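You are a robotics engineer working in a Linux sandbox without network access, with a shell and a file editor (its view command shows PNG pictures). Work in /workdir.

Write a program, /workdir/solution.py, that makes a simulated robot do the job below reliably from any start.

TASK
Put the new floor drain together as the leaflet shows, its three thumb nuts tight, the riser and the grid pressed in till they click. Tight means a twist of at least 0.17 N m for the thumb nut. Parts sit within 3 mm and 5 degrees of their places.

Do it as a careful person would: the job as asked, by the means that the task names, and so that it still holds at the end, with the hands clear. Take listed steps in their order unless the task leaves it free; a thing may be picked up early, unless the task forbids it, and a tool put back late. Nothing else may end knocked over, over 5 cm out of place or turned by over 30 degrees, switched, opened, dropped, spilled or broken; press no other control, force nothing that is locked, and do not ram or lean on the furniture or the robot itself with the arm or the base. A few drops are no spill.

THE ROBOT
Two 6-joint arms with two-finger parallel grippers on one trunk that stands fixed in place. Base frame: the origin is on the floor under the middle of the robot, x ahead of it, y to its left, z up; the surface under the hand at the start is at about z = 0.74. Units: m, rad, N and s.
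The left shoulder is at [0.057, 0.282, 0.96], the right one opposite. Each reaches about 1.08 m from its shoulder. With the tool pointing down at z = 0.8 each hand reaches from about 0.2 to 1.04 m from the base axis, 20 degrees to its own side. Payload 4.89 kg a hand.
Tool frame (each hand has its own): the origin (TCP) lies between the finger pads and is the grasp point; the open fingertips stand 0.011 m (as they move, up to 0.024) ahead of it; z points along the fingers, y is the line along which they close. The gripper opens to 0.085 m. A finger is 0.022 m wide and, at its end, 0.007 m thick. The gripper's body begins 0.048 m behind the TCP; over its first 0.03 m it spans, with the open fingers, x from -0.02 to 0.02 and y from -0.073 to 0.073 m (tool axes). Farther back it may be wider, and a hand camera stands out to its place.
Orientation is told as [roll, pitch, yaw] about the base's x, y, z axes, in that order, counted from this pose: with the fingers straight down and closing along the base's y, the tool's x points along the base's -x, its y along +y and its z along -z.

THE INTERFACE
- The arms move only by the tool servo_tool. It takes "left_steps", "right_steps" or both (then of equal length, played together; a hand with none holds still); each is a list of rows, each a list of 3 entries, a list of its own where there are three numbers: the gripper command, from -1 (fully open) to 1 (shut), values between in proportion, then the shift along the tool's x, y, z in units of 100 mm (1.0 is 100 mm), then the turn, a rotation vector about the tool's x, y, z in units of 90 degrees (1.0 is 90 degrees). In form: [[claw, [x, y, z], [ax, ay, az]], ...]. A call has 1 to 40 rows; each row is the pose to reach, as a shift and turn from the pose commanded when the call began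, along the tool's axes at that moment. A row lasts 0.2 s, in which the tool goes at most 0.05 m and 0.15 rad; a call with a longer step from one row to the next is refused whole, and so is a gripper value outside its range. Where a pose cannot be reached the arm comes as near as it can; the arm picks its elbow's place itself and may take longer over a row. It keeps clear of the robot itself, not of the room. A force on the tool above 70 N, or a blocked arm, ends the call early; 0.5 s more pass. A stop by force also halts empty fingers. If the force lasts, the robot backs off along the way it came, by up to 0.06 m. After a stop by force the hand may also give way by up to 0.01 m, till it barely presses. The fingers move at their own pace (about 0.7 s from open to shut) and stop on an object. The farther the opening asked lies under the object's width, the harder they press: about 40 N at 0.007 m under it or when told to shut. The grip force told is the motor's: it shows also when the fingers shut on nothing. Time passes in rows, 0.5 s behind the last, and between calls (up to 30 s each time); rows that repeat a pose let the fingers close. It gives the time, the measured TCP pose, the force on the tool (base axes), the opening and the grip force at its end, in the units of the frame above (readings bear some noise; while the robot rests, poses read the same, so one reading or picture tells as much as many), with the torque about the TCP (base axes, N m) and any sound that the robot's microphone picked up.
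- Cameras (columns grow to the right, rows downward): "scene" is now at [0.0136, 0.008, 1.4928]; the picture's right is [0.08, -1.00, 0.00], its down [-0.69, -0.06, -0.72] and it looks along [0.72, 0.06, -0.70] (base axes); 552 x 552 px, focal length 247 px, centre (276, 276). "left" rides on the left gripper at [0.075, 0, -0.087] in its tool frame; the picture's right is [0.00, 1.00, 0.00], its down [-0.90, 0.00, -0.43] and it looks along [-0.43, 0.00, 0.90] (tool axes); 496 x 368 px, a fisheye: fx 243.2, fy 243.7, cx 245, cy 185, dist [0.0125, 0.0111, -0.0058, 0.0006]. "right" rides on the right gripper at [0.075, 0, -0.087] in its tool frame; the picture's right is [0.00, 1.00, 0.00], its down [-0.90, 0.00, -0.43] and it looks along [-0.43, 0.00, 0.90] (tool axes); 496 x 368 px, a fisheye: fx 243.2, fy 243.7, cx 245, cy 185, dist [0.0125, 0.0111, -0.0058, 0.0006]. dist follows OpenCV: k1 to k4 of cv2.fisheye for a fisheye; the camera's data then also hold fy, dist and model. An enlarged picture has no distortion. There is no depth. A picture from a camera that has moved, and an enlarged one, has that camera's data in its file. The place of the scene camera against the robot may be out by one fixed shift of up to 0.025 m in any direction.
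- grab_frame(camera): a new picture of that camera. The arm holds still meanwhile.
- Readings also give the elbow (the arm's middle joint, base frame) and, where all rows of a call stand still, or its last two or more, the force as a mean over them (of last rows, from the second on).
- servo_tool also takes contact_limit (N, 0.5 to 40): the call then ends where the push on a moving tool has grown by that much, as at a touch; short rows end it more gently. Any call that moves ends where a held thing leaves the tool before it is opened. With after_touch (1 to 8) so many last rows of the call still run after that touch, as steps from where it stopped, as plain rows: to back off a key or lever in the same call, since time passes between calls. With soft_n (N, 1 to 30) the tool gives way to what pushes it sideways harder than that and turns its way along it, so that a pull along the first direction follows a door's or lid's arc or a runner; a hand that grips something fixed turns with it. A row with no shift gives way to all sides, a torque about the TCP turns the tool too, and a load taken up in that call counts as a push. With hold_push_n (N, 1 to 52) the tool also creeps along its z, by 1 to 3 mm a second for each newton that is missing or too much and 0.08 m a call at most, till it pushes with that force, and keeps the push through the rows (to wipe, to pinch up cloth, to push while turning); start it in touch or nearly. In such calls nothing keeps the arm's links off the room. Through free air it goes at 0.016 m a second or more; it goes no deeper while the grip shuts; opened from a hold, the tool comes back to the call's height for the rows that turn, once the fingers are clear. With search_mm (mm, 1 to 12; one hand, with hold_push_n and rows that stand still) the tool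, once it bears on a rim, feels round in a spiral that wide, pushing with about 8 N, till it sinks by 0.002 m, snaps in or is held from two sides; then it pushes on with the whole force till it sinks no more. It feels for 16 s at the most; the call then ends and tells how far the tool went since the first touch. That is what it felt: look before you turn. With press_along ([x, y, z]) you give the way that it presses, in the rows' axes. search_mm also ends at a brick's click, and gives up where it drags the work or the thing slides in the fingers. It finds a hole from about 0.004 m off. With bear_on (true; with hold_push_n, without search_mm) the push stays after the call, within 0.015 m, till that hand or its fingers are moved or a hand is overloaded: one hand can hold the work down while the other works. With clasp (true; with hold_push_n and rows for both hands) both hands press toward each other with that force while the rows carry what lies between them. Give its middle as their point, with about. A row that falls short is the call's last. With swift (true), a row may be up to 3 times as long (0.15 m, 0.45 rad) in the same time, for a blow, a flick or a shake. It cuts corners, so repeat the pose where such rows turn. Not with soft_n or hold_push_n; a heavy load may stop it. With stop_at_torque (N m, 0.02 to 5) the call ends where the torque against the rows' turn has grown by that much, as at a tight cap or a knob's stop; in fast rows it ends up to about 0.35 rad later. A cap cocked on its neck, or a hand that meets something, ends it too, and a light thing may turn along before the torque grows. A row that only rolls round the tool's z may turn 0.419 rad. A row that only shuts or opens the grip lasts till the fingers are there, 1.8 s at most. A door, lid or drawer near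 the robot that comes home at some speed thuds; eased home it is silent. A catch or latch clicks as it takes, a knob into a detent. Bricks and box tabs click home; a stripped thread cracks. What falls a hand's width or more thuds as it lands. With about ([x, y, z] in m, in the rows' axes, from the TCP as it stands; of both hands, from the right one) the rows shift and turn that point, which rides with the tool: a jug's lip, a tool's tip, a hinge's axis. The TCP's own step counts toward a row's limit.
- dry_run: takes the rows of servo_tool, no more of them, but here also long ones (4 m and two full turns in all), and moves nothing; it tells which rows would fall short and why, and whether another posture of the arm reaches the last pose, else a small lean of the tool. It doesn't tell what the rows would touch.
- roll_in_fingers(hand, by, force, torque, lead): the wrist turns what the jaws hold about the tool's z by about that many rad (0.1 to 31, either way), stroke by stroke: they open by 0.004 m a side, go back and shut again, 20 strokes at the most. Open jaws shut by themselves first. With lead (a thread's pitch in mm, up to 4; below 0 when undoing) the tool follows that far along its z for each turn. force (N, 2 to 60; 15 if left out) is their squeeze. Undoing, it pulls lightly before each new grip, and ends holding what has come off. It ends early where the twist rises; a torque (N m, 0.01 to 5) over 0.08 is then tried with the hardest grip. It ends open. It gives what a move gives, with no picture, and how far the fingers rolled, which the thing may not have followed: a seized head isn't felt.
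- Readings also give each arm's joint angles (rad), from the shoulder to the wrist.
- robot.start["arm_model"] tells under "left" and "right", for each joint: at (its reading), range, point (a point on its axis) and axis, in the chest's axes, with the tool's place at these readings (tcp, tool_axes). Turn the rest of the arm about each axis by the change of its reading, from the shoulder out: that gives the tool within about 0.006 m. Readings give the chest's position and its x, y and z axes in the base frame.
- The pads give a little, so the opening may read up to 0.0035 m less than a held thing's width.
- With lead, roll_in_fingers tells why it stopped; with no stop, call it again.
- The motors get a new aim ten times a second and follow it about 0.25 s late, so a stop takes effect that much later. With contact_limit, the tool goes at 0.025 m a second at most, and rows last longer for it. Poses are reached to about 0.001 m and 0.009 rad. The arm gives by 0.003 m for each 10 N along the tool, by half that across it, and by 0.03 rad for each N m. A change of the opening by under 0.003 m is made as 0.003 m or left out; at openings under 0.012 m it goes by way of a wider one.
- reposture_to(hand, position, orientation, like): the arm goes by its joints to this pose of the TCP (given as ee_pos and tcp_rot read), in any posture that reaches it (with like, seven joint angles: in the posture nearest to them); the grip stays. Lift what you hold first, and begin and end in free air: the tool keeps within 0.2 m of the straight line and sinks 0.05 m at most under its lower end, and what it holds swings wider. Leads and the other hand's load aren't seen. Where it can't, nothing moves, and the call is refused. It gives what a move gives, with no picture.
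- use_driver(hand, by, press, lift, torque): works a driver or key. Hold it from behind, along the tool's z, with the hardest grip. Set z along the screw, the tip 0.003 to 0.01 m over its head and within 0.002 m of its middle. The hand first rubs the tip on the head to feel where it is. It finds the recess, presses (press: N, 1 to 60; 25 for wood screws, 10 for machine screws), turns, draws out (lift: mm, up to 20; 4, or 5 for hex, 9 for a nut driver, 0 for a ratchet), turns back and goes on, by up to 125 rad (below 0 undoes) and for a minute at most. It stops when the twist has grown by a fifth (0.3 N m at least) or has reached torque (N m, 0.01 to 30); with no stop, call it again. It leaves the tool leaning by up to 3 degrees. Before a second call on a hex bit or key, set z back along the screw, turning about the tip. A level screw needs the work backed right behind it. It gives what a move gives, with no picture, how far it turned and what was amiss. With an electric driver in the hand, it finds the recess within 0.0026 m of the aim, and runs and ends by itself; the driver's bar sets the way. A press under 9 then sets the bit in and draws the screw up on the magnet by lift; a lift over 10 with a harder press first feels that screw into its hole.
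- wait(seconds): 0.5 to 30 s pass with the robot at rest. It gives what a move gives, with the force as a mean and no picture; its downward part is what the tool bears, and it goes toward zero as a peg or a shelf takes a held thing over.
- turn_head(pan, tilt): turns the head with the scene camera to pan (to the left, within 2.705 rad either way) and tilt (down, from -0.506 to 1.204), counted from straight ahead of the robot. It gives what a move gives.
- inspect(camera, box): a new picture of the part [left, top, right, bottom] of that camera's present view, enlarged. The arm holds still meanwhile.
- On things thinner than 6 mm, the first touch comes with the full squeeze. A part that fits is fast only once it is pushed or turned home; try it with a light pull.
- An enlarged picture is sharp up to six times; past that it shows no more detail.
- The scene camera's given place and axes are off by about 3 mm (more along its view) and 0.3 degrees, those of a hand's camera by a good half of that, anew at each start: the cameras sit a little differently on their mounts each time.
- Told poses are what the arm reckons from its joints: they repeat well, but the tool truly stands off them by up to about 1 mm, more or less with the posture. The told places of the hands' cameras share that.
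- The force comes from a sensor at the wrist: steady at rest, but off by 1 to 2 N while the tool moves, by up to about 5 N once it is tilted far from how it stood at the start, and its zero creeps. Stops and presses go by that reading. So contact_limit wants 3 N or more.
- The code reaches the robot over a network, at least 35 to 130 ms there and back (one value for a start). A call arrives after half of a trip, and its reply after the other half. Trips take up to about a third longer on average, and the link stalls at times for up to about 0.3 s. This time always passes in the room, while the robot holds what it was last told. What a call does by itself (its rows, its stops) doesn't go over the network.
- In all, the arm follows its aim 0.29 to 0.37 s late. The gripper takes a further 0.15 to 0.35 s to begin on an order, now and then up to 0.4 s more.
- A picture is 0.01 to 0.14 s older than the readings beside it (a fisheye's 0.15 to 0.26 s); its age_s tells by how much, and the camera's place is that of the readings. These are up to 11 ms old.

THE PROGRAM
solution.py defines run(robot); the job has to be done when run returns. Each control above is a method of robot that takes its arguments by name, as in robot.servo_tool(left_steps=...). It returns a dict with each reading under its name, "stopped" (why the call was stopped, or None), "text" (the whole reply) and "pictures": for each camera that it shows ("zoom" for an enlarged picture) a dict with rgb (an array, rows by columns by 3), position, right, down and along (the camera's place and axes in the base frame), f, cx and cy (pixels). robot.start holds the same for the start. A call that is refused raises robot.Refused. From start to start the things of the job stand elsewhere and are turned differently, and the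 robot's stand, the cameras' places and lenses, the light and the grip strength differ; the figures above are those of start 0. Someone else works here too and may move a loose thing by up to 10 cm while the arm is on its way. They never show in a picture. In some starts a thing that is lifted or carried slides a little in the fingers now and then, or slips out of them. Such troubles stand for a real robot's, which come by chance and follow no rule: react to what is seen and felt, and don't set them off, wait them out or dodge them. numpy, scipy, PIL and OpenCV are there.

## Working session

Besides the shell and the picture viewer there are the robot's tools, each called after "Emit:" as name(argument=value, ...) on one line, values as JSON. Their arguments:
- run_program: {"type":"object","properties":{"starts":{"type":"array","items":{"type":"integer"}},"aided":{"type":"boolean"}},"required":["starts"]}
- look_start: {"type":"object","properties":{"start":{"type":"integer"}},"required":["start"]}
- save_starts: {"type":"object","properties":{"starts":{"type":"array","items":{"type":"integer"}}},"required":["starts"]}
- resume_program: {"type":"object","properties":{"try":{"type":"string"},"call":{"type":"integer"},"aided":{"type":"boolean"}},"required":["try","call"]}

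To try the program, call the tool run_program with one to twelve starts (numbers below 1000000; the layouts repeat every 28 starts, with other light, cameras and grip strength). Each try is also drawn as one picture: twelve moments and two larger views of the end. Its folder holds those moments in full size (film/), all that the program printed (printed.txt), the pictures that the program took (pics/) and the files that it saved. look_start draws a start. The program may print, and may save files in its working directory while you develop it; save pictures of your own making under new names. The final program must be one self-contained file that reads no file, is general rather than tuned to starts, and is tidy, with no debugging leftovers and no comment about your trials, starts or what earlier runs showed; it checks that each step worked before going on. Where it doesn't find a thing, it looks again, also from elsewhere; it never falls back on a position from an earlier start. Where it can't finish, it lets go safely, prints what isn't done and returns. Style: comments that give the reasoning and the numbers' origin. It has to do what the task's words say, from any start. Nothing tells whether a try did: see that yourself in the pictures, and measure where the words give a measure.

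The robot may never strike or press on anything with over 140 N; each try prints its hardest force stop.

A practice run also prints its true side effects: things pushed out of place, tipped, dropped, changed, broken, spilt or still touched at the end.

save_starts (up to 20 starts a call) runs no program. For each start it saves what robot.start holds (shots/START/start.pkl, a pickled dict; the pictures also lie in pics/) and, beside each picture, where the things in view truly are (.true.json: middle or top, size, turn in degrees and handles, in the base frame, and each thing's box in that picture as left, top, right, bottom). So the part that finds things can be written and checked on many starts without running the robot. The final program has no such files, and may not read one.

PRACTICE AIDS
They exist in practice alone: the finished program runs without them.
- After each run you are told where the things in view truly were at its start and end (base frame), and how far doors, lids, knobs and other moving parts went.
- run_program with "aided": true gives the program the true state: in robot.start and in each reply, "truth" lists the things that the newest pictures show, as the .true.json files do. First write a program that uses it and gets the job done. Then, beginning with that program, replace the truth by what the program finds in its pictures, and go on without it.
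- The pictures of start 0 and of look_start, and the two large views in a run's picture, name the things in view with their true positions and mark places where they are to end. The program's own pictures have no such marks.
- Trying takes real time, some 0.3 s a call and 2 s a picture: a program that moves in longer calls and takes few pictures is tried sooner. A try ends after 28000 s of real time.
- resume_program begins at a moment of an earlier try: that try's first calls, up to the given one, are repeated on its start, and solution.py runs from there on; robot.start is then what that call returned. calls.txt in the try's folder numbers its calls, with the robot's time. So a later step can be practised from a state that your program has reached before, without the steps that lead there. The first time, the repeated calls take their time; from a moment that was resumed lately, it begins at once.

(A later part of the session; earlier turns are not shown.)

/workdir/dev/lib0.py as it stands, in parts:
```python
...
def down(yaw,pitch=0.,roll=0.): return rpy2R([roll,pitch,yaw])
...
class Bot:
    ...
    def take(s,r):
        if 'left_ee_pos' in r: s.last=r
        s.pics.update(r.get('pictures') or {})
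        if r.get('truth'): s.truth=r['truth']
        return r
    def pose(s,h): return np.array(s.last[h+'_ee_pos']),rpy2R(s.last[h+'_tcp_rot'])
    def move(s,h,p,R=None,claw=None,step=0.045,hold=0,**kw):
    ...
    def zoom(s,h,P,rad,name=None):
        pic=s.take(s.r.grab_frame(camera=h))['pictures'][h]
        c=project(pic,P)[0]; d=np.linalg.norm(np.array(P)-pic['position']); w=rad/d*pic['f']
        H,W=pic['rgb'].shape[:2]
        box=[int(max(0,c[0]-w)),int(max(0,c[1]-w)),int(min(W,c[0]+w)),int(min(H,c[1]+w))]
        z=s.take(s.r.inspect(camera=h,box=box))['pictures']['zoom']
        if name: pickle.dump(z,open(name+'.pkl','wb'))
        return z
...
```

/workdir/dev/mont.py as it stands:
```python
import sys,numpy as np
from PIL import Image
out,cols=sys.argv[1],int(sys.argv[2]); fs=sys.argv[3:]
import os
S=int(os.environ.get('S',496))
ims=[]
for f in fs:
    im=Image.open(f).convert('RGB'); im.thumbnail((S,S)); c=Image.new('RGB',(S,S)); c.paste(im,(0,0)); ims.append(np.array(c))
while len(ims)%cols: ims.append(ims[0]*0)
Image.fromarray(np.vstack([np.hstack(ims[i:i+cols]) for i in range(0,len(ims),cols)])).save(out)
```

View /workdir/pics/a.png

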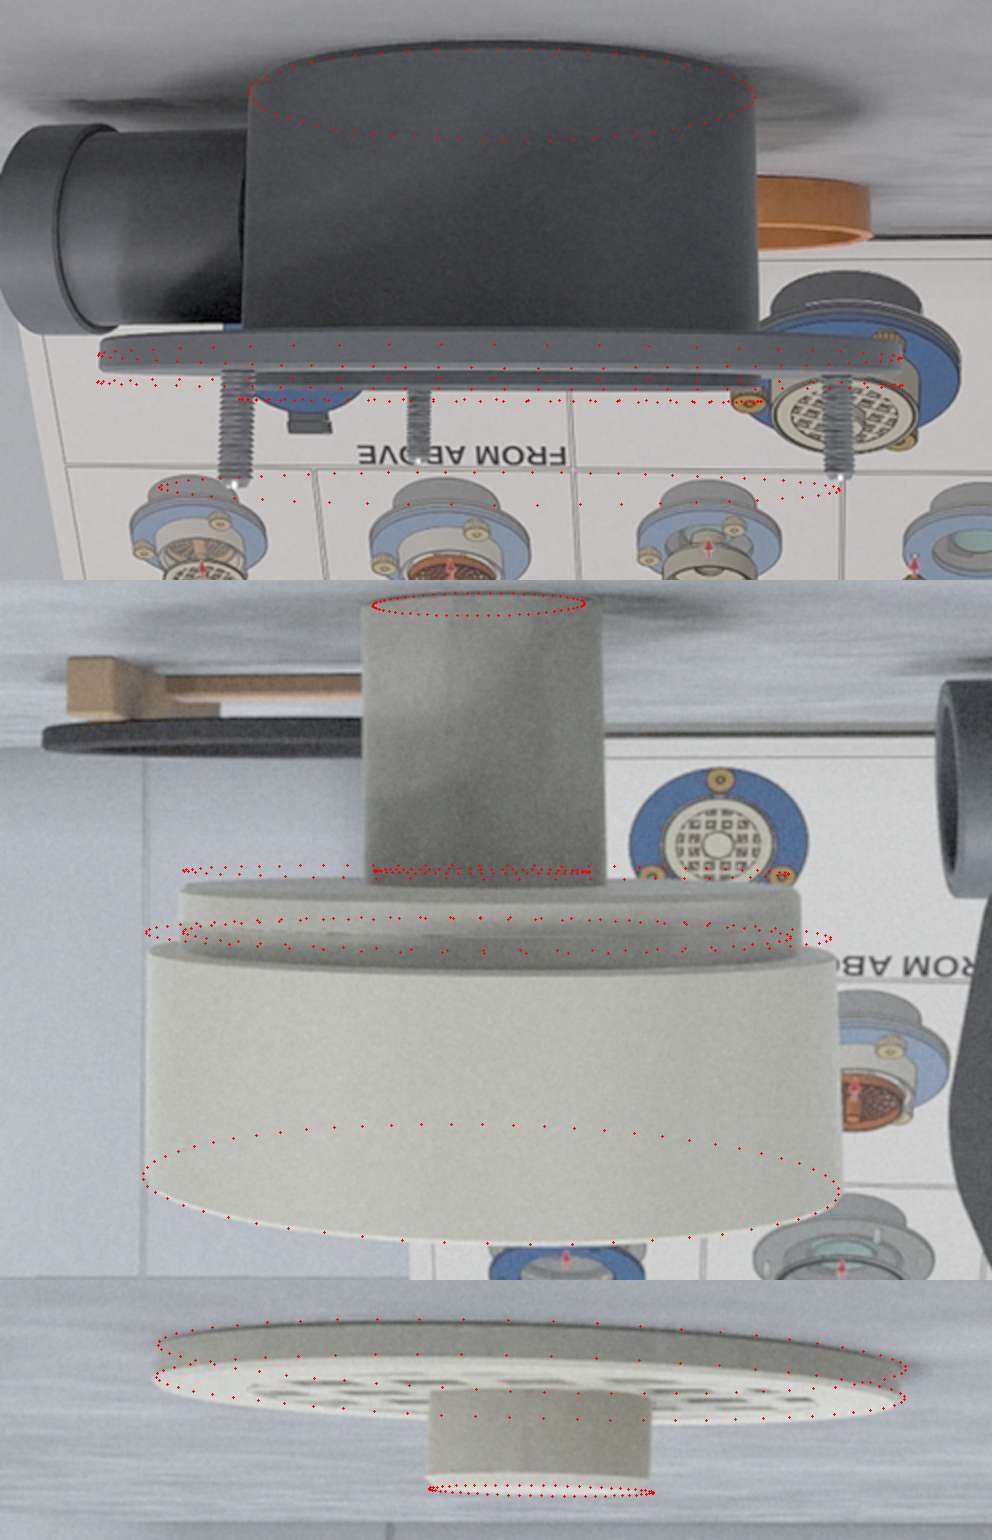

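View /workdir/pics/b.png

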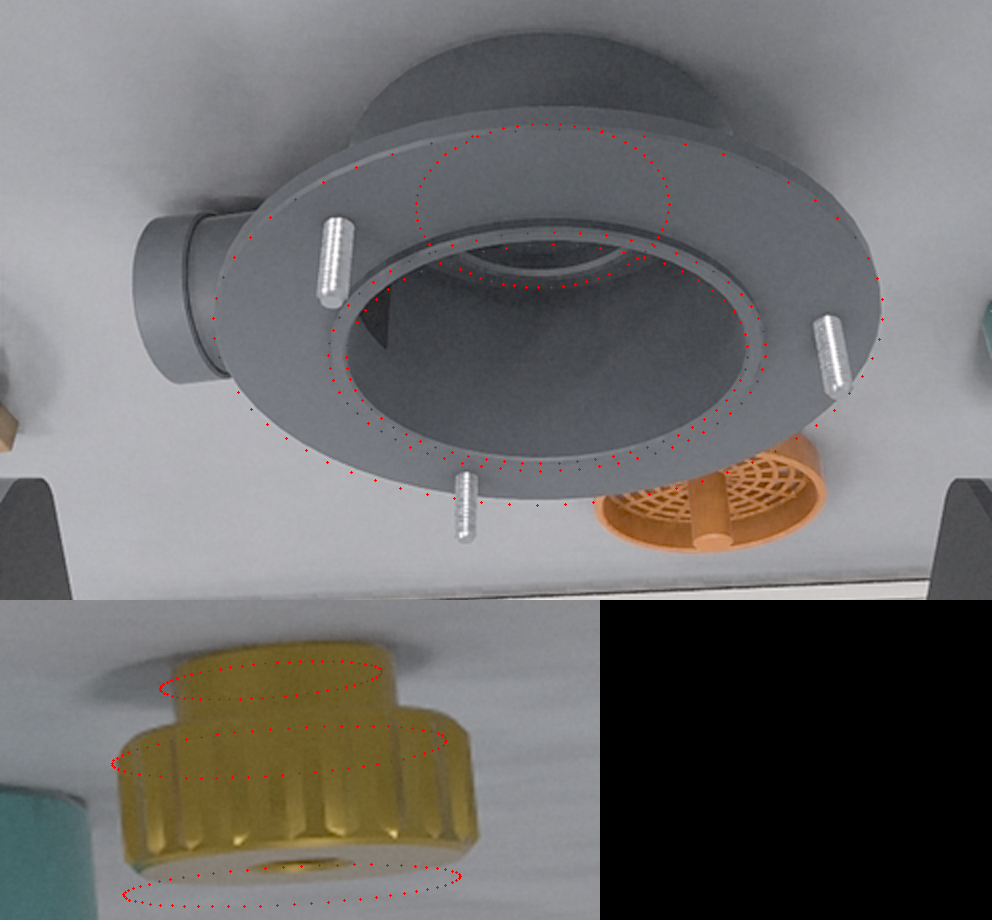

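```bash
cd /workdir; cat >> dev/lib0.py <<'EOF'
    def pr(s,tag,h):
        L=s.last
        extra={k:v for k,v in L.items() if not any(k.startswith(x) for x in ('left_','right_','chest','head','truth','pictures','text','time_s','stopped','left joints','right joints'))}
        print(f"{tag}: t={L['time_s']} p={L[h+'_ee_pos']} r={L[h+'_tcp_rot']} F={L[h+'_wrist_force']} M={L[h+'_wrist_torque']} w={L[h+'_width']} g={L[h+'_finger_force']} stop={L['stopped']} {extra or ''}")
    def grip(s,h,w,n=1):
        s.claw[h]=float(np.clip(1-2*w/0.085,-1,1))
        return s.take(s.r.servo_tool(**{h+'_steps':[[s.claw[h],[0,0,0],[0,0,0]]]*n}))
    def rel(s,h,d,**kw):
        p,R=s.pose(h); return s.move(h,p+np.array(d),R,**kw)
    def still(s,h,n,**kw):
        return s.take(s.r.servo_tool(**{h+'_steps':[[s.claw[h],[0,0,0],[0,0,0]]]*n},**kw))
    def tr(s,*names):
        s.take(s.r.grab_frame(camera='scene'))
        for t in s.truth:
            if t['name'] in names: print('   true',t['name'],t['centre'],t['yaw'],t['tilt'],t['foot_top_z'])
def tip(w): return min(0.024,0.011+np.sqrt(0.05714**2-(0.037575-(0.085-w)/2)**2)-0.043045)
def u(deg): return np.array([np.cos(np.radians(deg)),np.sin(np.radians(deg)),0])
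EOF
cat > dev/e3.py <<'EOF'
def run(robot):
    np.set_printoptions(precision=4,suppress=True,linewidth=200)
    b=Bot(robot); T=0.74; Z=np.array([0,0,1.])
    h='left'
    b.move(h,[0.6,0.25,0.79],down(0))
    for w in (0.085,0.056,0.03,0.01,0.0):
        b.grip(h,w); b.move(h,[0.6,0.25,T+0.03],down(0))
        b.move(h,[0.6,0.25,T],down(0),step=0.002,contact_limit=4); b.pr(f'touch {w} model {tip(w):.4f}',h)
        b.move(h,[0.6,0.25,0.78],down(0))
    pot=np.array([0.7697,0.0858,T])
    # cup
    c=np.array([0.828,0.248,T])
    b.grip(h,0.08); b.move(h,[0.6,0.25,0.87]); b.move(h,c+Z*0.13,down(0))
    b.move(h,c+Z*(0.044-0.014+tip(0.056)),down(0)); b.grip(h,0.051); b.pr('cup grip',h)
    b.rel(h,Z*0.09); b.pr('lift',h); robot.grab_frame(camera=h)
    z=b.pose(h)[0][2]
    b.move(h,[pot[0],pot[1],z],down(0)); b.rel(h,-Z*0.065)
    b.rel(h,-Z*0.035,step=0.002,contact_limit=4); b.pr('cup down',h); robot.grab_frame(camera=h)
    b.grip(h,0.064); b.rel(h,Z*0.1); b.tr('trap cup','drain pot')
    b.move(h,[0.6,0.35,0.95],down(0))
    # seal
    h='right'
    c=np.array([0.84,-0.139,T]); 
    b.grip(h,0.03)
    g=c+u(98)*0.055; R=down(np.radians(8))
    b.move(h,g+Z*0.13,R); b.move(h,g+Z*(0.0135+tip(0.009)),R); b.grip(h,0.004); b.pr('seal grip',h); robot.grab_frame(camera=h)
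    b.rel(h,Z*0.09); b.pr('lift',h); robot.grab_frame(camera=h); b.tr('flange seal')
    robot.inspect(camera='scene',box=[280,220,370,310])
    g=pot+u(-78)*0.055
    g=pot+u(42)*0.055; R=down(np.radians(-48))
    b.move(h,g+Z*(0.1+tip(0.009)),R); b.move(h,g+Z*(0.065+tip(0.009)),R);  robot.grab_frame(camera=h)
    b.rel(h,-Z*0.015,step=0.001,contact_limit=3); b.pr('seal down',h); robot.grab_frame(camera=h); b.tr('flange seal')
    b.grip(h,0.016); b.rel(h,Z*0.08); b.tr('flange seal','drain pot'); b.zoom(h,pot+Z*0.056,0.085)
    b.move(h,[0.6,-0.35,0.95],down(0))
    # ring
    h='left'
    c=np.array([0.698,0.415,T]); b.grip(h,0.05)
    g=c+u(-15)*0.0598; R=down(np.radians(75))
    b.move(h,g+Z*0.13,R); b.move(h,g+Z*(0.008+tip(0.031)),R); b.grip(h,0); b.pr('ring grip',h); robot.grab_frame(camera=h)
    b.rel(h,Z*0.1); b.pr('lift',h); robot.grab_frame(camera=h); b.tr('clamp ring')
    g=pot+u(42)*0.0598; R=down(np.radians(132))
    b.move(h,g+Z*(0.1+tip(0.031)),R); b.move(h,g+Z*(0.075+tip(0.031)),R);  robot.grab_frame(camera=h); b.tr('clamp ring','drain pot')
    b.rel(h,-Z*0.025,step=0.001,contact_limit=5); b.pr('ring down',h); robot.grab_frame(camera=h); b.tr('clamp ring','drain pot')
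EOF
cat dev/lib0.py dev/e3.py > solution.py
```

```text
(no output)
```

Emit:
run_program(starts=[0], aided=true)

```text
start 0: the program ran to its end; ended at 88 s after 72 calls; force stops 0; side effects: drain clamp is still touched; picture: runs/005_start0/film.png
truly, at the start (base frame, m): drain pot middle [0.772, 0.075, 0.777], turned -168.0 degrees; trap cup middle [0.828, 0.248, 0.762], turned 159.0 degrees; flange seal middle [0.84, -0.139, 0.754], turned -82.0 degrees; clamp ring middle [0.698, 0.415, 0.756], turned -105.0 degrees; hair sieve middle [0.935, 0.151, 0.754], turned 8.0 degrees; thumb nut middle [0.957, 0.347, 0.748], turned 156.0 degrees; thumb nut middle [0.742, 0.253, 0.748], turned 103.0 degrees; thumb nut middle [0.603, 0.079, 0.748], turned 147.0 degrees; drain riser middle [0.684, -0.116, 0.782], turned 87.0 degrees; drain grid middle [0.696, -0.251, 0.748], turned 94.0 degrees; seal rest middle [0.84, -0.139, 0.746], turned -82.0 degrees; ring rest middle [0.698, 0.415, 0.746], turned -105.0 degrees
truly, at the end (base frame, m): drain pot middle [0.773, 0.075, 0.778], turned -168.0 degrees; trap cup middle [0.77, 0.086, 0.766], turned 158.0 degrees; flange seal middle [0.77, 0.073, 0.81], turned -134.0 degrees; clamp ring middle [0.77, 0.086, 0.822], turned -47.0 degrees; hair sieve middle [0.935, 0.151, 0.754], turned 8.0 degrees; thumb nut middle [0.957, 0.347, 0.748], turned 156.0 degrees; thumb nut middle [0.742, 0.253, 0.748], turned 103.0 degrees; thumb nut middle [0.603, 0.079, 0.748], turned 147.0 degrees; drain riser middle [0.684, -0.116, 0.782], turned 87.0 degrees; drain grid middle [0.696, -0.251, 0.748], turned 94.0 degrees; seal rest middle [0.841, -0.139, 0.746], turned -82.0 degrees; drain leaflet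 middle [1.137, 0.115, 0.873], turned -83.0 degrees; ring rest middle [0.698, 0.415, 0.746], turned -105.0 degrees
force on the tool changed by as much as was asked; the commanded pose now lies on the row's line, as far along as the tool got 
cup grip: t=37.3 p=[0.8276, 0.248, 0.7905] r=[0.0, 0.002, 0.007] F=[0.0, 0.1, -0.2] M=[-0.03, -0.01, 0.01] w=0.0553 g=19.4 stop=None 
lift: t=38.5 p=[0.8277, 0.2481, 0.881] r=[0.0, 0.002, 0.007] F=[0.0, 0.0, -0.4] M=[-0.01, 0.0, -0.02] w=0.0553 g=18.4 stop=None 
cup down: t=44.6 p=[0.7697, 0.0856, 0.7946] r=[0.0, 0.0, 0.0] F=[-0.1, -0.3, 1.1] M=[0.02, -0.08, 0.02] w=0.0553 g=19.2 stop=stopped in row 14 (left hand): the force on the tool changed by as much as was asked; the commanded pose now lies on the row's line, as far along as the tool got 
   true drain pot [0.772, 0.075, 0.777] -168.0 0 [0.74, 0.815]
   true trap cup [0.77, 0.086, 0.766] 158.0 0 [0.744, 0.788]
seal grip: t=57.9 p=[0.8332, -0.0848, 0.7782] r=[-0.003, -0.002, 0.14] F=[0.2, 0.0, -0.7] M=[0.01, 0.03, 0.0] w=0.01 g=26.4 stop=None 
lift: t=59.2 p=[0.8327, -0.085, 0.8677] r=[-0.003, -0.002, 0.14] F=[0.1, 0.1, -0.9] M=[-0.02, 0.03, -0.01] w=0.01 g=26.2 stop=None 
   true flange seal [0.841, -0.139, 0.844] -82.0 0 [0.842, 0.847]
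seal down: t=65.7 p=[0.8088, 0.1107, 0.8392] r=[0.007, -0.003, -0.791] F=[0.5, -0.6, -0.4] M=[0.11, 0.1, -0.01] w=0.01 g=26.6 stop=stopped in row 11 (right hand): the force on the tool changed by as much as was asked; the commanded pose now lies on the row's line, as far along as the tool got 
   true flange seal [0.77, 0.072, 0.817] -135.0 1 [0.812, 0.821]
   true drain pot [0.773, 0.075, 0.777] -168.0 0 [0.74, 0.815]
   true flange seal [0.77, 0.073, 0.813] -135.0 13 [0.791, 0.834]
ring grip: t=80.0 p=[0.7554, 0.3987, 0.771] r=[-0.002, -0.002, 1.307] F=[-0.1, -0.1, 0.3] M=[-0.01, 0.0, 0.0] w=0.03 g=39.9 stop=None 
lift: t=81.5 p=[0.7554, 0.3999, 0.8711] r=[-0.003, -0.002, 1.305] F=[0.1, -0.6, -1.5] M=[0.11, -0.04, -0.01] w=0.03 g=39.3 stop=None 
   true clamp ring [0.698, 0.416, 0.856] -105.0 0 [0.852, 0.86]
   true drain pot [0.773, 0.075, 0.777] -168.0 0 [0.74, 0.815]
   true clamp ring [0.771, 0.086, 0.825] -47.0 1 [0.82, 0.83]
ring down: t=87.7 p=[0.8141, 0.1257, 0.8357] r=[0.012, 0.007, 2.307] F=[0.4, 0.1, 0.4] M=[-0.07, 0.09, 0.04] w=0.03 g=39.6 stop=stopped in row 10 (left hand): the force on the tool changed by as much as was asked; the commanded pose now lies on the row's line, as far along as the tool got 
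   true drain pot [0.773, 0.075, 0.778] -168.0 0 [0.74, 0.815]
   true clamp ring [0.77, 0.086, 0.822] -47.0 2 [0.815, 0.829]
```

```bash
cd /workdir; cut -c1-130 runs/005_start0/printed.txt | head -5; ls runs/005_start0/pics/*.png | xargs -n1 basename | tr '\n' ' '; python3 dev/mont.py pics/a.png 3 $(ls runs/005_start0/pics/*.png | grep -v scene | grep -v 000_ | head -12)
```

```text
touch 0.085 model 0.0110: t=7.3 p=[0.6, 0.25, 0.7506] r=[0.0, 0.002, 0.0] F=[0.2, -0.4, 1.5] M=[0.05, -0.02, 0.01] w=0.0853 g=0.2 
touch 0.056 model 0.0202: t=12.9 p=[0.5998, 0.2501, 0.7597] r=[0.0, 0.002, -0.002] F=[-0.3, -0.8, 0.3] M=[0.11, -0.03, 0.01] w=0.0
touch 0.03 model 0.0240: t=18.2 p=[0.6002, 0.2501, 0.7634] r=[0.0, 0.002, 0.0] F=[0.0, -0.3, 0.9] M=[0.06, -0.04, 0.01] w=0.0305 g
touch 0.01 model 0.0240: t=23.2 p=[0.5998, 0.25, 0.7641] r=[0.0, 0.002, 0.0] F=[0.3, -0.6, 0.8] M=[0.1, 0.01, 0.01] w=0.0105 g=0.0
touch 0.0 model 0.0240: t=28.2 p=[0.6001, 0.2501, 0.7637] r=[0.0, 0.002, 0.0] F=[-0.1, -0.4, 0.7] M=[0.07, -0.07, 0.02] w=0.0 g=29
000_left.png 000_right.png 000_scene.png 034_left.png 039_left.png 043_scene.png 050_right.png 052_right.png 053_scene.png 054_zoom.png 057_right.png 060_right.png 061_scene.png 064_scene.png 065_right.png 066_zoom.png 073_left.png 076_left.png 077_scene.png 080_left.png 081_scene.png 083_left.png 084_scene.png 
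```

View /workdir/pics/a.png

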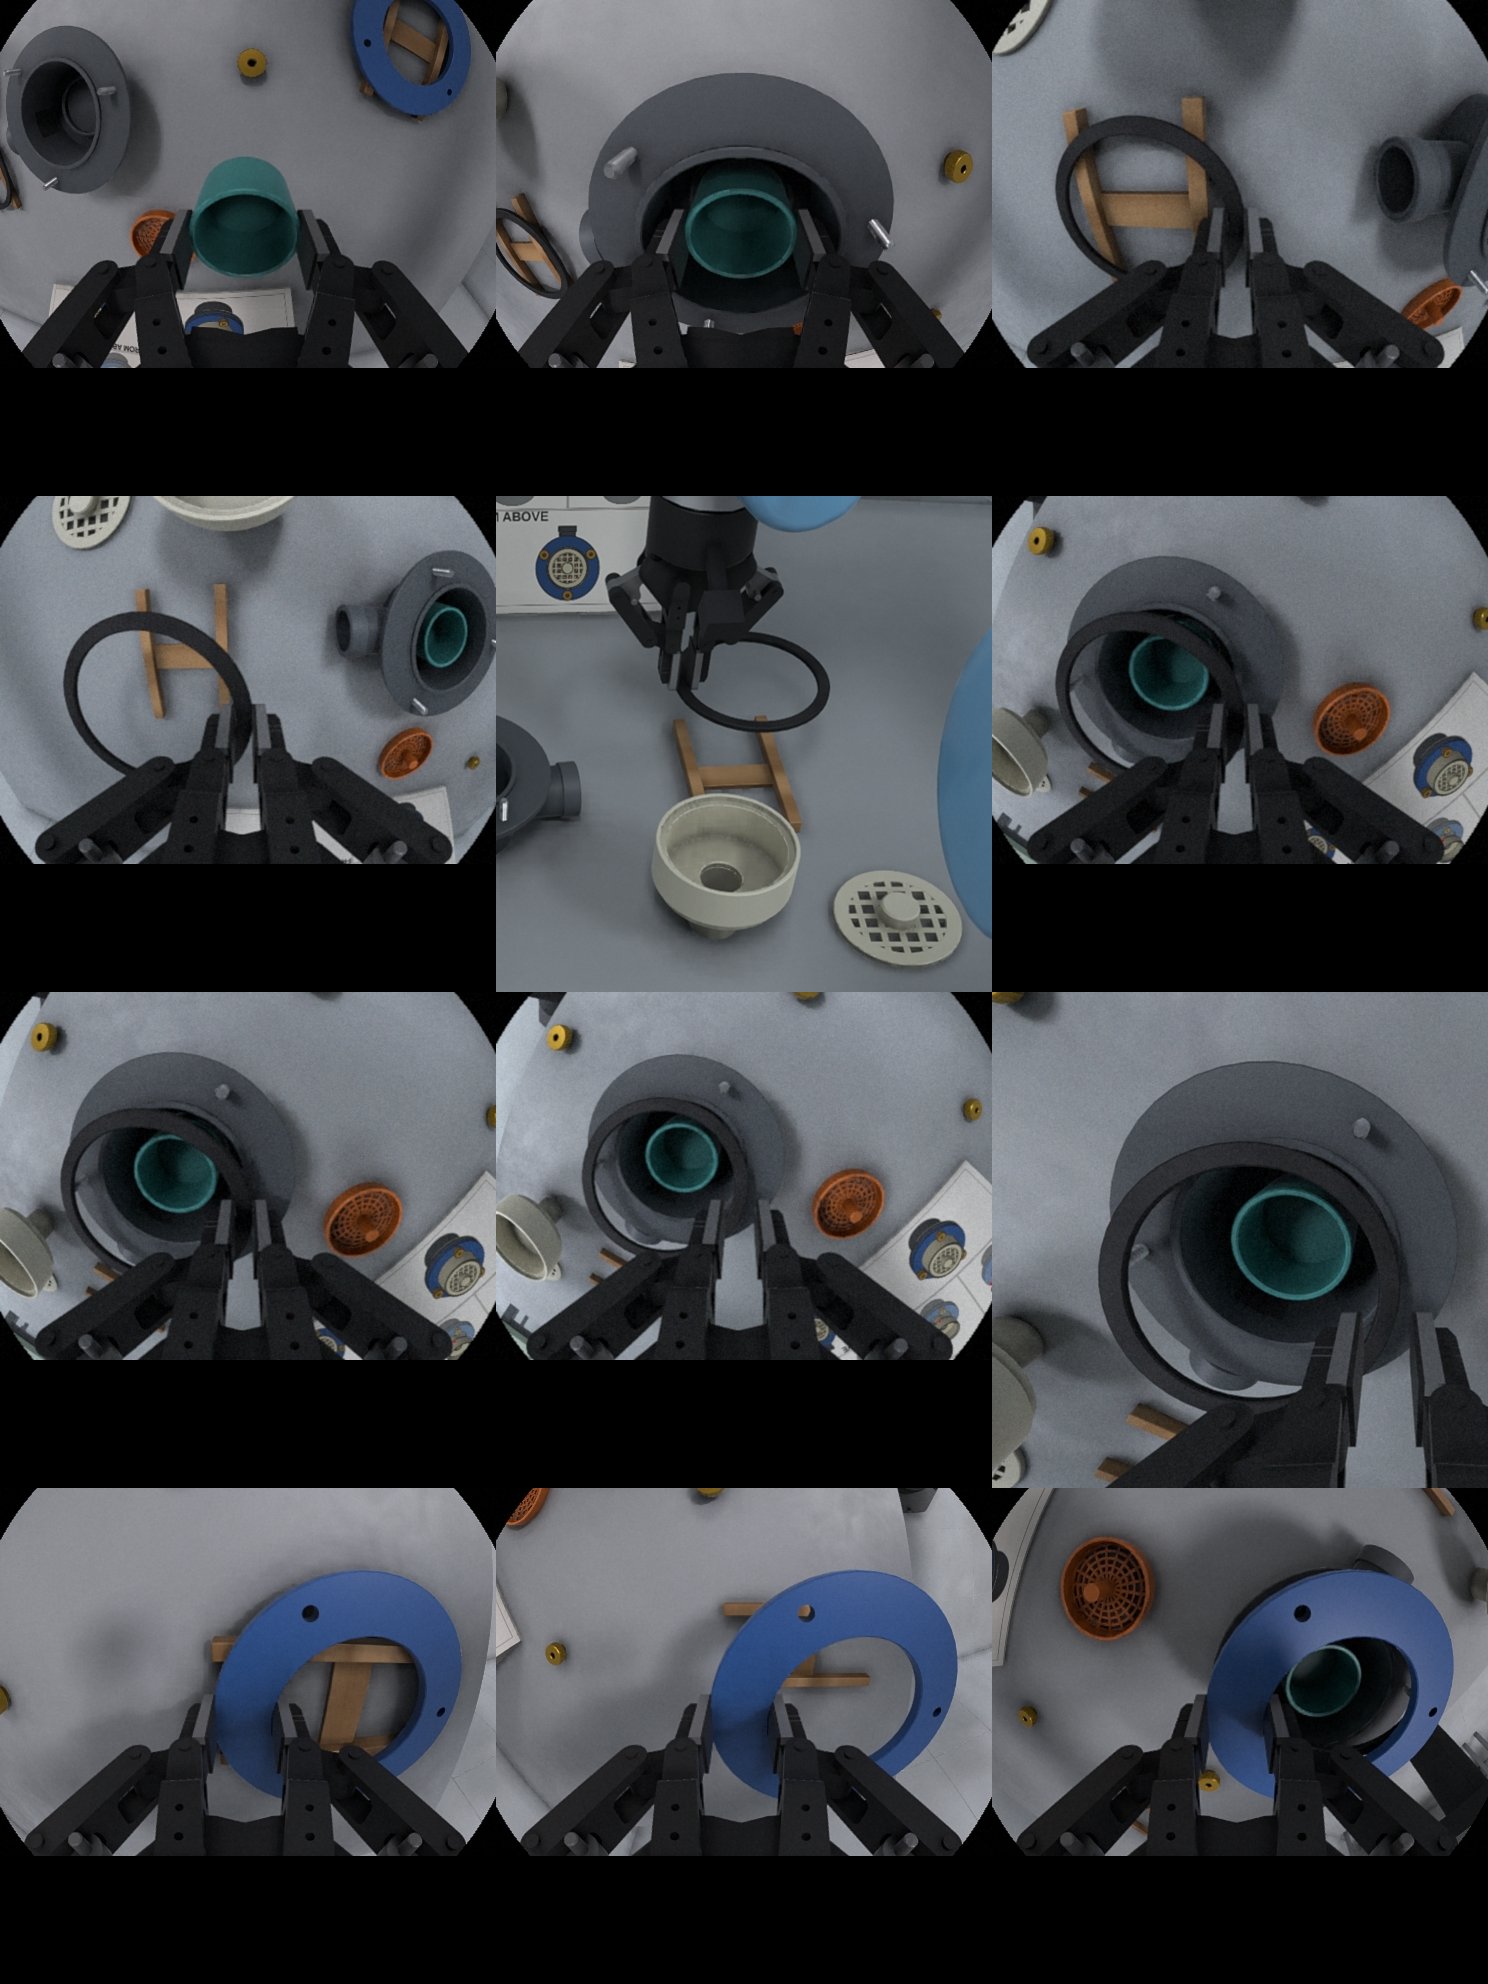

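```bash
cd /workdir; cat > dev/e4.py <<'EOF'
def run(robot):
    np.set_printoptions(precision=4,suppress=True,linewidth=200)
    b=Bot(robot); T=0.74; Z=np.array([0,0,1.])
    h='left'
    pot=np.array([0.7697,0.0858,T])
    # cup
    c=np.array([0.828,0.248,T])
    b.grip(h,0.08); b.move(h,c+Z*0.13,down(0))
    b.move(h,c+Z*(0.044-0.014+tip(0.056)),down(0)); b.grip(h,0.051)
    b.rel(h,Z*0.09)
    z=b.pose(h)[0][2]
    b.move(h,[pot[0],pot[1],z],down(0)); b.rel(h,-Z*0.065)
    b.rel(h,-Z*0.035,step=0.002,contact_limit=4)
    b.grip(h,0.064); b.rel(h,Z*0.1); b.tr('trap cup','drain pot')
    b.move(h,[0.6,0.35,0.95],down(0))
    # seal
    h='right'
    c=np.array([0.84,-0.139,T]); 
    b.grip(h,0.03)
    g=c+u(-110)*0.0545; R=down(np.radians(-20))
    b.move(h,g+Z*0.13,R); b.move(h,g+Z*(0.014+tip(0.009)),R,hold=1); b.grip(h,0.004); b.pr('seal grip',h)
    b.rel(h,Z*0.09); b.pr('lift',h); b.tr('flange seal')
    g=pot+u(-110)*0.0545
    b.move(h,g+Z*(0.1+tip(0.009)),R); b.move(h,g+Z*(0.066+tip(0.009)),R,hold=1);  b.pr('hover',h); b.tr('flange seal')
    b.rel(h,-Z*0.015,step=0.001,contact_limit=3); b.pr('seal down',h); robot.grab_frame(camera=h); b.tr('flange seal')
    b.grip(h,0.016); b.rel(h,Z*0.08); b.tr('flange seal','drain pot'); b.zoom(h,pot+Z*0.056,0.085)
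    b.move(h,[0.6,-0.35,0.95],down(0))
    # ring
    h='left'
    c=np.array([0.698,0.415,T]); b.grip(h,0.05)
    g=c+u(165)*0.0598; R=down(np.radians(75))
    b.move(h,g+Z*0.13,R); b.move(h,g+Z*(0.008+tip(0.031)),R,hold=1); b.grip(h,0); b.pr('ring grip',h)
    b.rel(h,Z*0.1); b.pr('lift',h); robot.grab_frame(camera=h); b.tr('clamp ring')
    g=pot+u(102)*0.0598; R=down(np.radians(12))
    b.move(h,g+Z*(0.1+tip(0.031)),R); b.move(h,g+Z*(0.075+tip(0.031)),R,hold=1); b.pr('hover',h); robot.grab_frame(camera=h); b.tr('clamp ring','drain pot')
    b.rel(h,-Z*0.025,step=0.001,contact_limit=5); b.pr('ring down',h); robot.grab_frame(camera=h); b.tr('clamp ring','drain pot')
    b.grip(h,0.042); b.rel(h,Z*0.08); b.tr('clamp ring','flange seal','drain pot'); b.zoom(h,pot+Z*0.065,0.085)
    # nut
    c=np.array([0.742,0.253,T]); R=down(0)
    b.move(h,c+Z*0.12,R,claw=0); b.move(h,c+Z*(0.006+tip(0.024)),R,hold=1); b.grip(h,0.018); b.pr('nut grip',h)
    b.rel(h,Z*0.1); b.zoom(h,b.pose(h)[0]-Z*0.02,0.03)
    s=pot+u(102)*0.064
    b.move(h,s+Z*(0.1+0.03),R); b.move(h,s+Z*(0.08+0.03),R,hold=1); b.pr('hover',h); b.zoom(h,b.pose(h)[0]-Z*0.02,0.03)
    b.rel(h,-Z*0.015,step=0.001,contact_limit=4); b.pr('nut down',h); b.tr('thumb nut','drain pot'); b.zoom(h,b.pose(h)[0]-Z*0.02,0.03)
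EOF
cat dev/lib0.py dev/e4.py > solution.py
```

```text
(no output)
```

Emit:
run_program(starts=[0], aided=true)

```text
start 0: the program ran to its end; ended at 82 s after 63 calls; force stops 0; side effects: drain nut2 is still touched; picture: runs/006_start0/film.png
truly, at the start (base frame, m): drain pot middle [0.772, 0.075, 0.777], turned -168.0 degrees; trap cup middle [0.828, 0.248, 0.762], turned 159.0 degrees; flange seal middle [0.84, -0.139, 0.754], turned -82.0 degrees; clamp ring middle [0.698, 0.415, 0.756], turned -105.0 degrees; hair sieve middle [0.935, 0.151, 0.754], turned 8.0 degrees; thumb nut middle [0.957, 0.347, 0.748], turned 156.0 degrees; thumb nut middle [0.742, 0.253, 0.748], turned 103.0 degrees; thumb nut middle [0.603, 0.079, 0.748], turned 147.0 degrees; drain riser middle [0.684, -0.116, 0.782], turned 87.0 degrees; drain grid middle [0.696, -0.251, 0.748], turned 94.0 degrees; seal rest middle [0.84, -0.139, 0.746], turned -82.0 degrees; ring rest middle [0.698, 0.415, 0.746], turned -105.0 degrees
truly, at the end (base frame, m): drain pot middle [0.576, 0.339, 0.777], turned -131.0 degrees; trap cup middle [0.835, 0.267, 0.762], turned 174.0 degrees; flange seal middle [0.769, 0.081, 0.742], turned -81.0 degrees; clamp ring middle [0.77, 0.089, 0.749], turned -168.0 degrees; hair sieve middle [0.935, 0.151, 0.754], turned 8.0 degrees; thumb nut middle [0.957, 0.347, 0.748], turned 156.0 degrees; thumb nut middle [0.757, 0.149, 0.814], turned 103.0 degrees; thumb nut middle [0.603, 0.079, 0.748], turned 147.0 degrees; drain riser middle [0.684, -0.116, 0.782], turned 87.0 degrees; drain grid middle [0.696, -0.251, 0.748], turned 94.0 degrees; ring rest middle [0.698, 0.416, 0.746], turned -105.0 degrees; seal rest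 middle [0.841, -0.138, 0.746], turned -82.0 degrees; drain leaflet middle [1.137, 0.115, 0.873], turned -83.0 degrees
0.0, -0.347] F=[0.0, -0.6, -0.4] M=[0.07, 0.0, -0.01] w=0.0095 g=28.2 stop=None 
lift: t=32.9 p=[0.8218, -0.1898, 0.8681] r=[0.005, 0.0, -0.347] F=[0.0, -0.4, -1.4] M=[0.05, 0.01, -0.03] w=0.0095 g=27.8 stop=None 
   true flange seal [0.84, -0.139, 0.845] -81.0 0 [0.842, 0.848]
hover: t=36.1 p=[0.7517, 0.0345, 0.8293] r=[0.0, 0.0, -0.347] F=[0.4, -0.5, -0.3] M=[0.05, 0.07, 0.01] w=0.0095 g=27.8 stop=None 
   true flange seal [0.77, 0.086, 0.806] -81.0 0 [0.803, 0.809]
seal down: t=40.2 p=[0.7518, 0.0347, 0.8144] r=[0.0, 0.0, -0.347] F=[0.2, 0.1, -0.1] M=[-0.04, 0.05, -0.01] w=0.0095 g=27.3 stop=None 
   true flange seal [0.77, 0.086, 0.791] -82.0 0 [0.788, 0.794]
   true drain pot [0.601, 0.339, 0.946] -166.0 0 [0.908, 0.984]
   true flange seal [0.769, 0.081, 0.742] -81.0 0 [0.74, 0.745]
ring grip: t=54.7 p=[0.6405, 0.4307, 0.7722] r=[-0.003, -0.002, 1.309] F=[0.1, -0.4, 0.4] M=[0.08, 0.01, 0.02] w=0.03 g=39.9 stop=None 
lift: t=56.1 p=[0.6403, 0.4308, 0.8725] r=[-0.002, 0.0, 1.309] F=[-0.3, -0.3, -1.4] M=[0.04, -0.02, 0.0] w=0.03 g=39.2 stop=None 
   true clamp ring [0.698, 0.416, 0.856] -104.0 0 [0.852, 0.86]
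hover: t=60.0 p=[0.7575, 0.1454, 0.8384] r=[0.002, 0.0, 0.215] F=[-0.1, -0.2, -1.1] M=[0.08, -0.01, 0.01] w=0.03 g=39.8 stop=None 
   true drain pot [0.576, 0.339, 0.777] -131.0 0 [0.74, 0.815]
   true clamp ring [0.771, 0.087, 0.822] -167.0 0 [0.818, 0.826]
ring down: t=66.2 p=[0.7579, 0.1449, 0.8138] r=[0.002, 0.0, 0.215] F=[0.0, -0.3, -0.8] M=[0.1, -0.01, 0.01] w=0.03 g=39.7 stop=None 
   true drain pot [0.576, 0.339, 0.777] -131.0 0 [0.74, 0.815]
   true clamp ring [0.771, 0.087, 0.797] -167.0 0 [0.792, 0.801]
   true drain pot [0.576, 0.339, 0.777] -131.0 0 [0.74, 0.815]
   true flange seal [0.769, 0.081, 0.742] -81.0 0 [0.74, 0.745]
   true clamp ring [0.77, 0.089, 0.749] -168.0 0 [0.745, 0.753]
nut grip: t=73.7 p=[0.7415, 0.254, 0.7699] r=[-0.002, 0.0, 0.002] F=[-0.1, -0.1, 0.4] M=[0.06, -0.02, 0.02] w=0.0232 g=24.0 stop=None 
hover: t=77.9 p=[0.7564, 0.149, 0.8501] r=[-0.002, -0.009, -0.005] F=[0.1, -0.6, -0.9] M=[0.08, 0.01, 0.0] w=0.0232 g=22.8 stop=None 
nut down: t=82.1 p=[0.7566, 0.1488, 0.8353] r=[-0.002, -0.009, -0.005] F=[0.0, -0.5, -0.5] M=[0.09, -0.02, 0.02] w=0.0232 g=23.2 stop=None 
   true drain pot [0.576, 0.339, 0.777] -131.0 0 [0.74, 0.815]
   true thumb nut [0.957, 0.347, 0.748] 156.0 0 [0.74, 0.757]
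   true thumb nut [0.757, 0.149, 0.814] 103.0 1 [0.805, 0.823]
   true thumb nut [0.603, 0.079, 0.748] 147.0 0 [0.74, 0.757]
```

```bash
cd /workdir; R=$(ls -d runs/* | tail -1); echo $R; cut -c1-190 $R/printed.txt; tail -3 $R/calls.txt; python3 dev/mont.py pics/a.png 3 $(ls $R/pics/*zoom.png)
```

```text
runs/006_start0
   true drain pot [0.771, 0.075, 0.877] -166.0 0 [0.84, 0.915]
   true trap cup [0.835, 0.267, 0.762] 174.0 0 [0.74, 0.784]
seal grip: t=31.7 p=[0.8222, -0.1897, 0.7778] r=[0.004, 0.0, -0.347] F=[0.0, -0.6, -0.4] M=[0.07, 0.0, -0.01] w=0.0095 g=28.2 stop=None 
lift: t=32.9 p=[0.8218, -0.1898, 0.8681] r=[0.005, 0.0, -0.347] F=[0.0, -0.4, -1.4] M=[0.05, 0.01, -0.03] w=0.0095 g=27.8 stop=None 
   true flange seal [0.84, -0.139, 0.845] -81.0 0 [0.842, 0.848]
hover: t=36.1 p=[0.7517, 0.0345, 0.8293] r=[0.0, 0.0, -0.347] F=[0.4, -0.5, -0.3] M=[0.05, 0.07, 0.01] w=0.0095 g=27.8 stop=None 
   true flange seal [0.77, 0.086, 0.806] -81.0 0 [0.803, 0.809]
seal down: t=40.2 p=[0.7518, 0.0347, 0.8144] r=[0.0, 0.0, -0.347] F=[0.2, 0.1, -0.1] M=[-0.04, 0.05, -0.01] w=0.0095 g=27.3 stop=None 
   true flange seal [0.77, 0.086, 0.791] -82.0 0 [0.788, 0.794]
   true drain pot [0.601, 0.339, 0.946] -166.0 0 [0.908, 0.984]
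   true flange seal [0.769, 0.081, 0.742] -81.0 0 [0.74, 0.745]
ring grip: t=54.7 p=[0.6405, 0.4307, 0.7722] r=[-0.003, -0.002, 1.309] F=[0.1, -0.4, 0.4] M=[0.08, 0.01, 0.02] w=0.03 g=39.9 stop=None 
lift: t=56.1 p=[0.6403, 0.4308, 0.8725] r=[-0.002, 0.0, 1.309] F=[-0.3, -0.3, -1.4] M=[0.04, -0.02, 0.0] w=0.03 g=39.2 stop=None 
   true clamp ring [0.698, 0.416, 0.856] -104.0 0 [0.852, 0.86]
hover: t=60.0 p=[0.7575, 0.1454, 0.8384] r=[0.002, 0.0, 0.215] F=[-0.1, -0.2, -1.1] M=[0.08, -0.01, 0.01] w=0.03 g=39.8 stop=None 
   true drain pot [0.576, 0.339, 0.777] -131.0 0 [0.74, 0.815]
   true clamp ring [0.771, 0.087, 0.822] -167.0 0 [0.818, 0.826]
ring down: t=66.2 p=[0.7579, 0.1449, 0.8138] r=[0.002, 0.0, 0.215] F=[0.0, -0.3, -0.8] M=[0.1, -0.01, 0.01] w=0.03 g=39.7 stop=None 
   true drain pot [0.576, 0.339, 0.777] -131.0 0 [0.74, 0.815]
   true clamp ring [0.771, 0.087, 0.797] -167.0 0 [0.792, 0.801]
   true drain pot [0.576, 0.339, 0.777] -131.0 0 [0.74, 0.815]
   true flange seal [0.769, 0.081, 0.742] -81.0 0 [0.74, 0.745]
   true clamp ring [0.77, 0.089, 0.749] -168.0 0 [0.745, 0.753]
nut grip: t=73.7 p=[0.7415, 0.254, 0.7699] r=[-0.002, 0.0, 0.002] F=[-0.1, -0.1, 0.4] M=[0.06, -0.02, 0.02] w=0.0232 g=24.0 stop=None 
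hover: t=77.9 p=[0.7564, 0.149, 0.8501] r=[-0.002, -0.009, -0.005] F=[0.1, -0.6, -0.9] M=[0.08, 0.01, 0.0] w=0.0232 g=22.8 stop=None 
nut down: t=82.1 p=[0.7566, 0.1488, 0.8353] r=[-0.002, -0.009, -0.005] F=[0.0, -0.5, -0.5] M=[0.09, -0.02, 0.02] w=0.0232 g=23.2 stop=None 
   true drain pot [0.576, 0.339, 0.777] -131.0 0 [0.74, 0.815]
   true thumb nut [0.957, 0.347, 0.748] 156.0 0 [0.74, 0.757]
   true thumb nut [0.757, 0.149, 0.814] 103.0 1 [0.805, 0.823]
   true thumb nut [0.603, 0.079, 0.748] 147.0 0 [0.74, 0.757]
61 82.2 s grab_frame
62 82.3 s grab_frame
63 82.4 s inspect
```

View /workdir/pics/a.png

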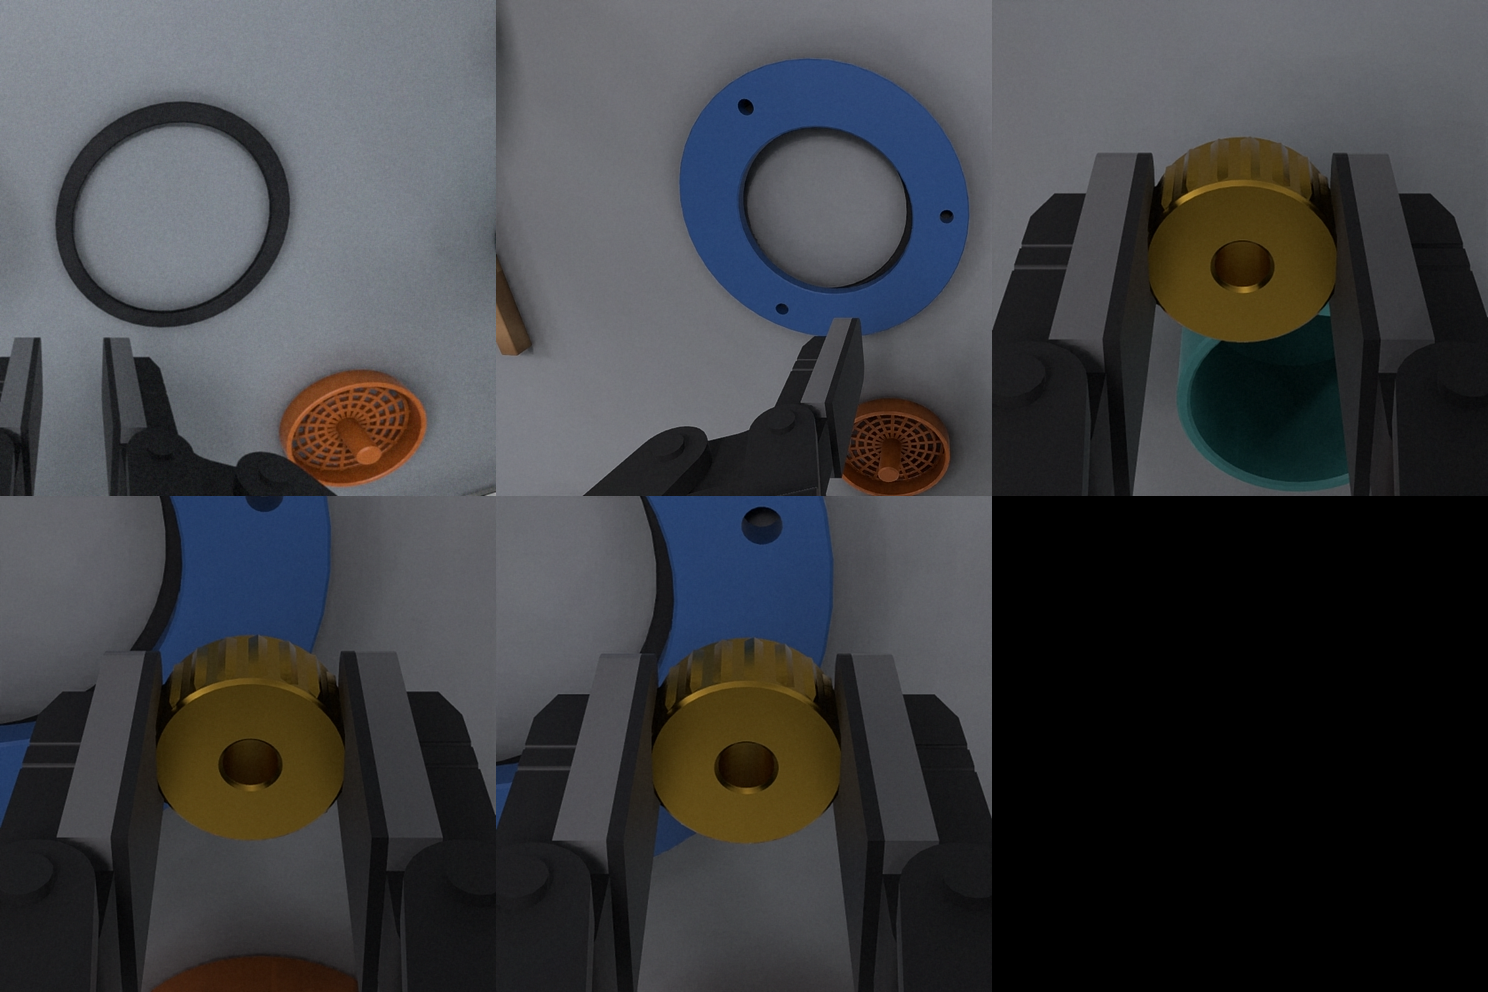

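```bash
cd /workdir; R=runs/006_start0; head -14 $R/calls.txt; ls $R/film; python3 - <<'EOF'
import glob,numpy as np
from PIL import Image
fs=sorted(glob.glob('/workdir/runs/006_start0/film/*.png'))[:4]
ims=[np.array(Image.open(f).convert('RGB').crop((140,180,400,340)).resize((650,400),Image.BICUBIC)) for f in fs]
Image.fromarray(np.vstack([np.hstack(ims[:2]),np.hstack(ims[2:])])).save('/workdir/pics/a.png')
EOF
```

```text
1 1.4 s servo_tool
2 4.1 s servo_tool
3 5.3 s servo_tool
4 7.5 s servo_tool
5 9.1 s servo_tool
6 10.7 s servo_tool
7 11.8 s servo_tool
8 16.2 s servo_tool
9 20.4 s servo_tool
10 21.7 s servo_tool
11 21.8 s grab_frame
12 24.2 s servo_tool
13 26.0 s servo_tool
14 28.1 s servo_tool
00_0s.png
01_11s.png
02_22s.png
03_28s.png
04_36s.png
05_43s.png
06_48s.png
07_56s.png
08_66s.png
09_69s.png
10_82s.png
11_82s.png
```

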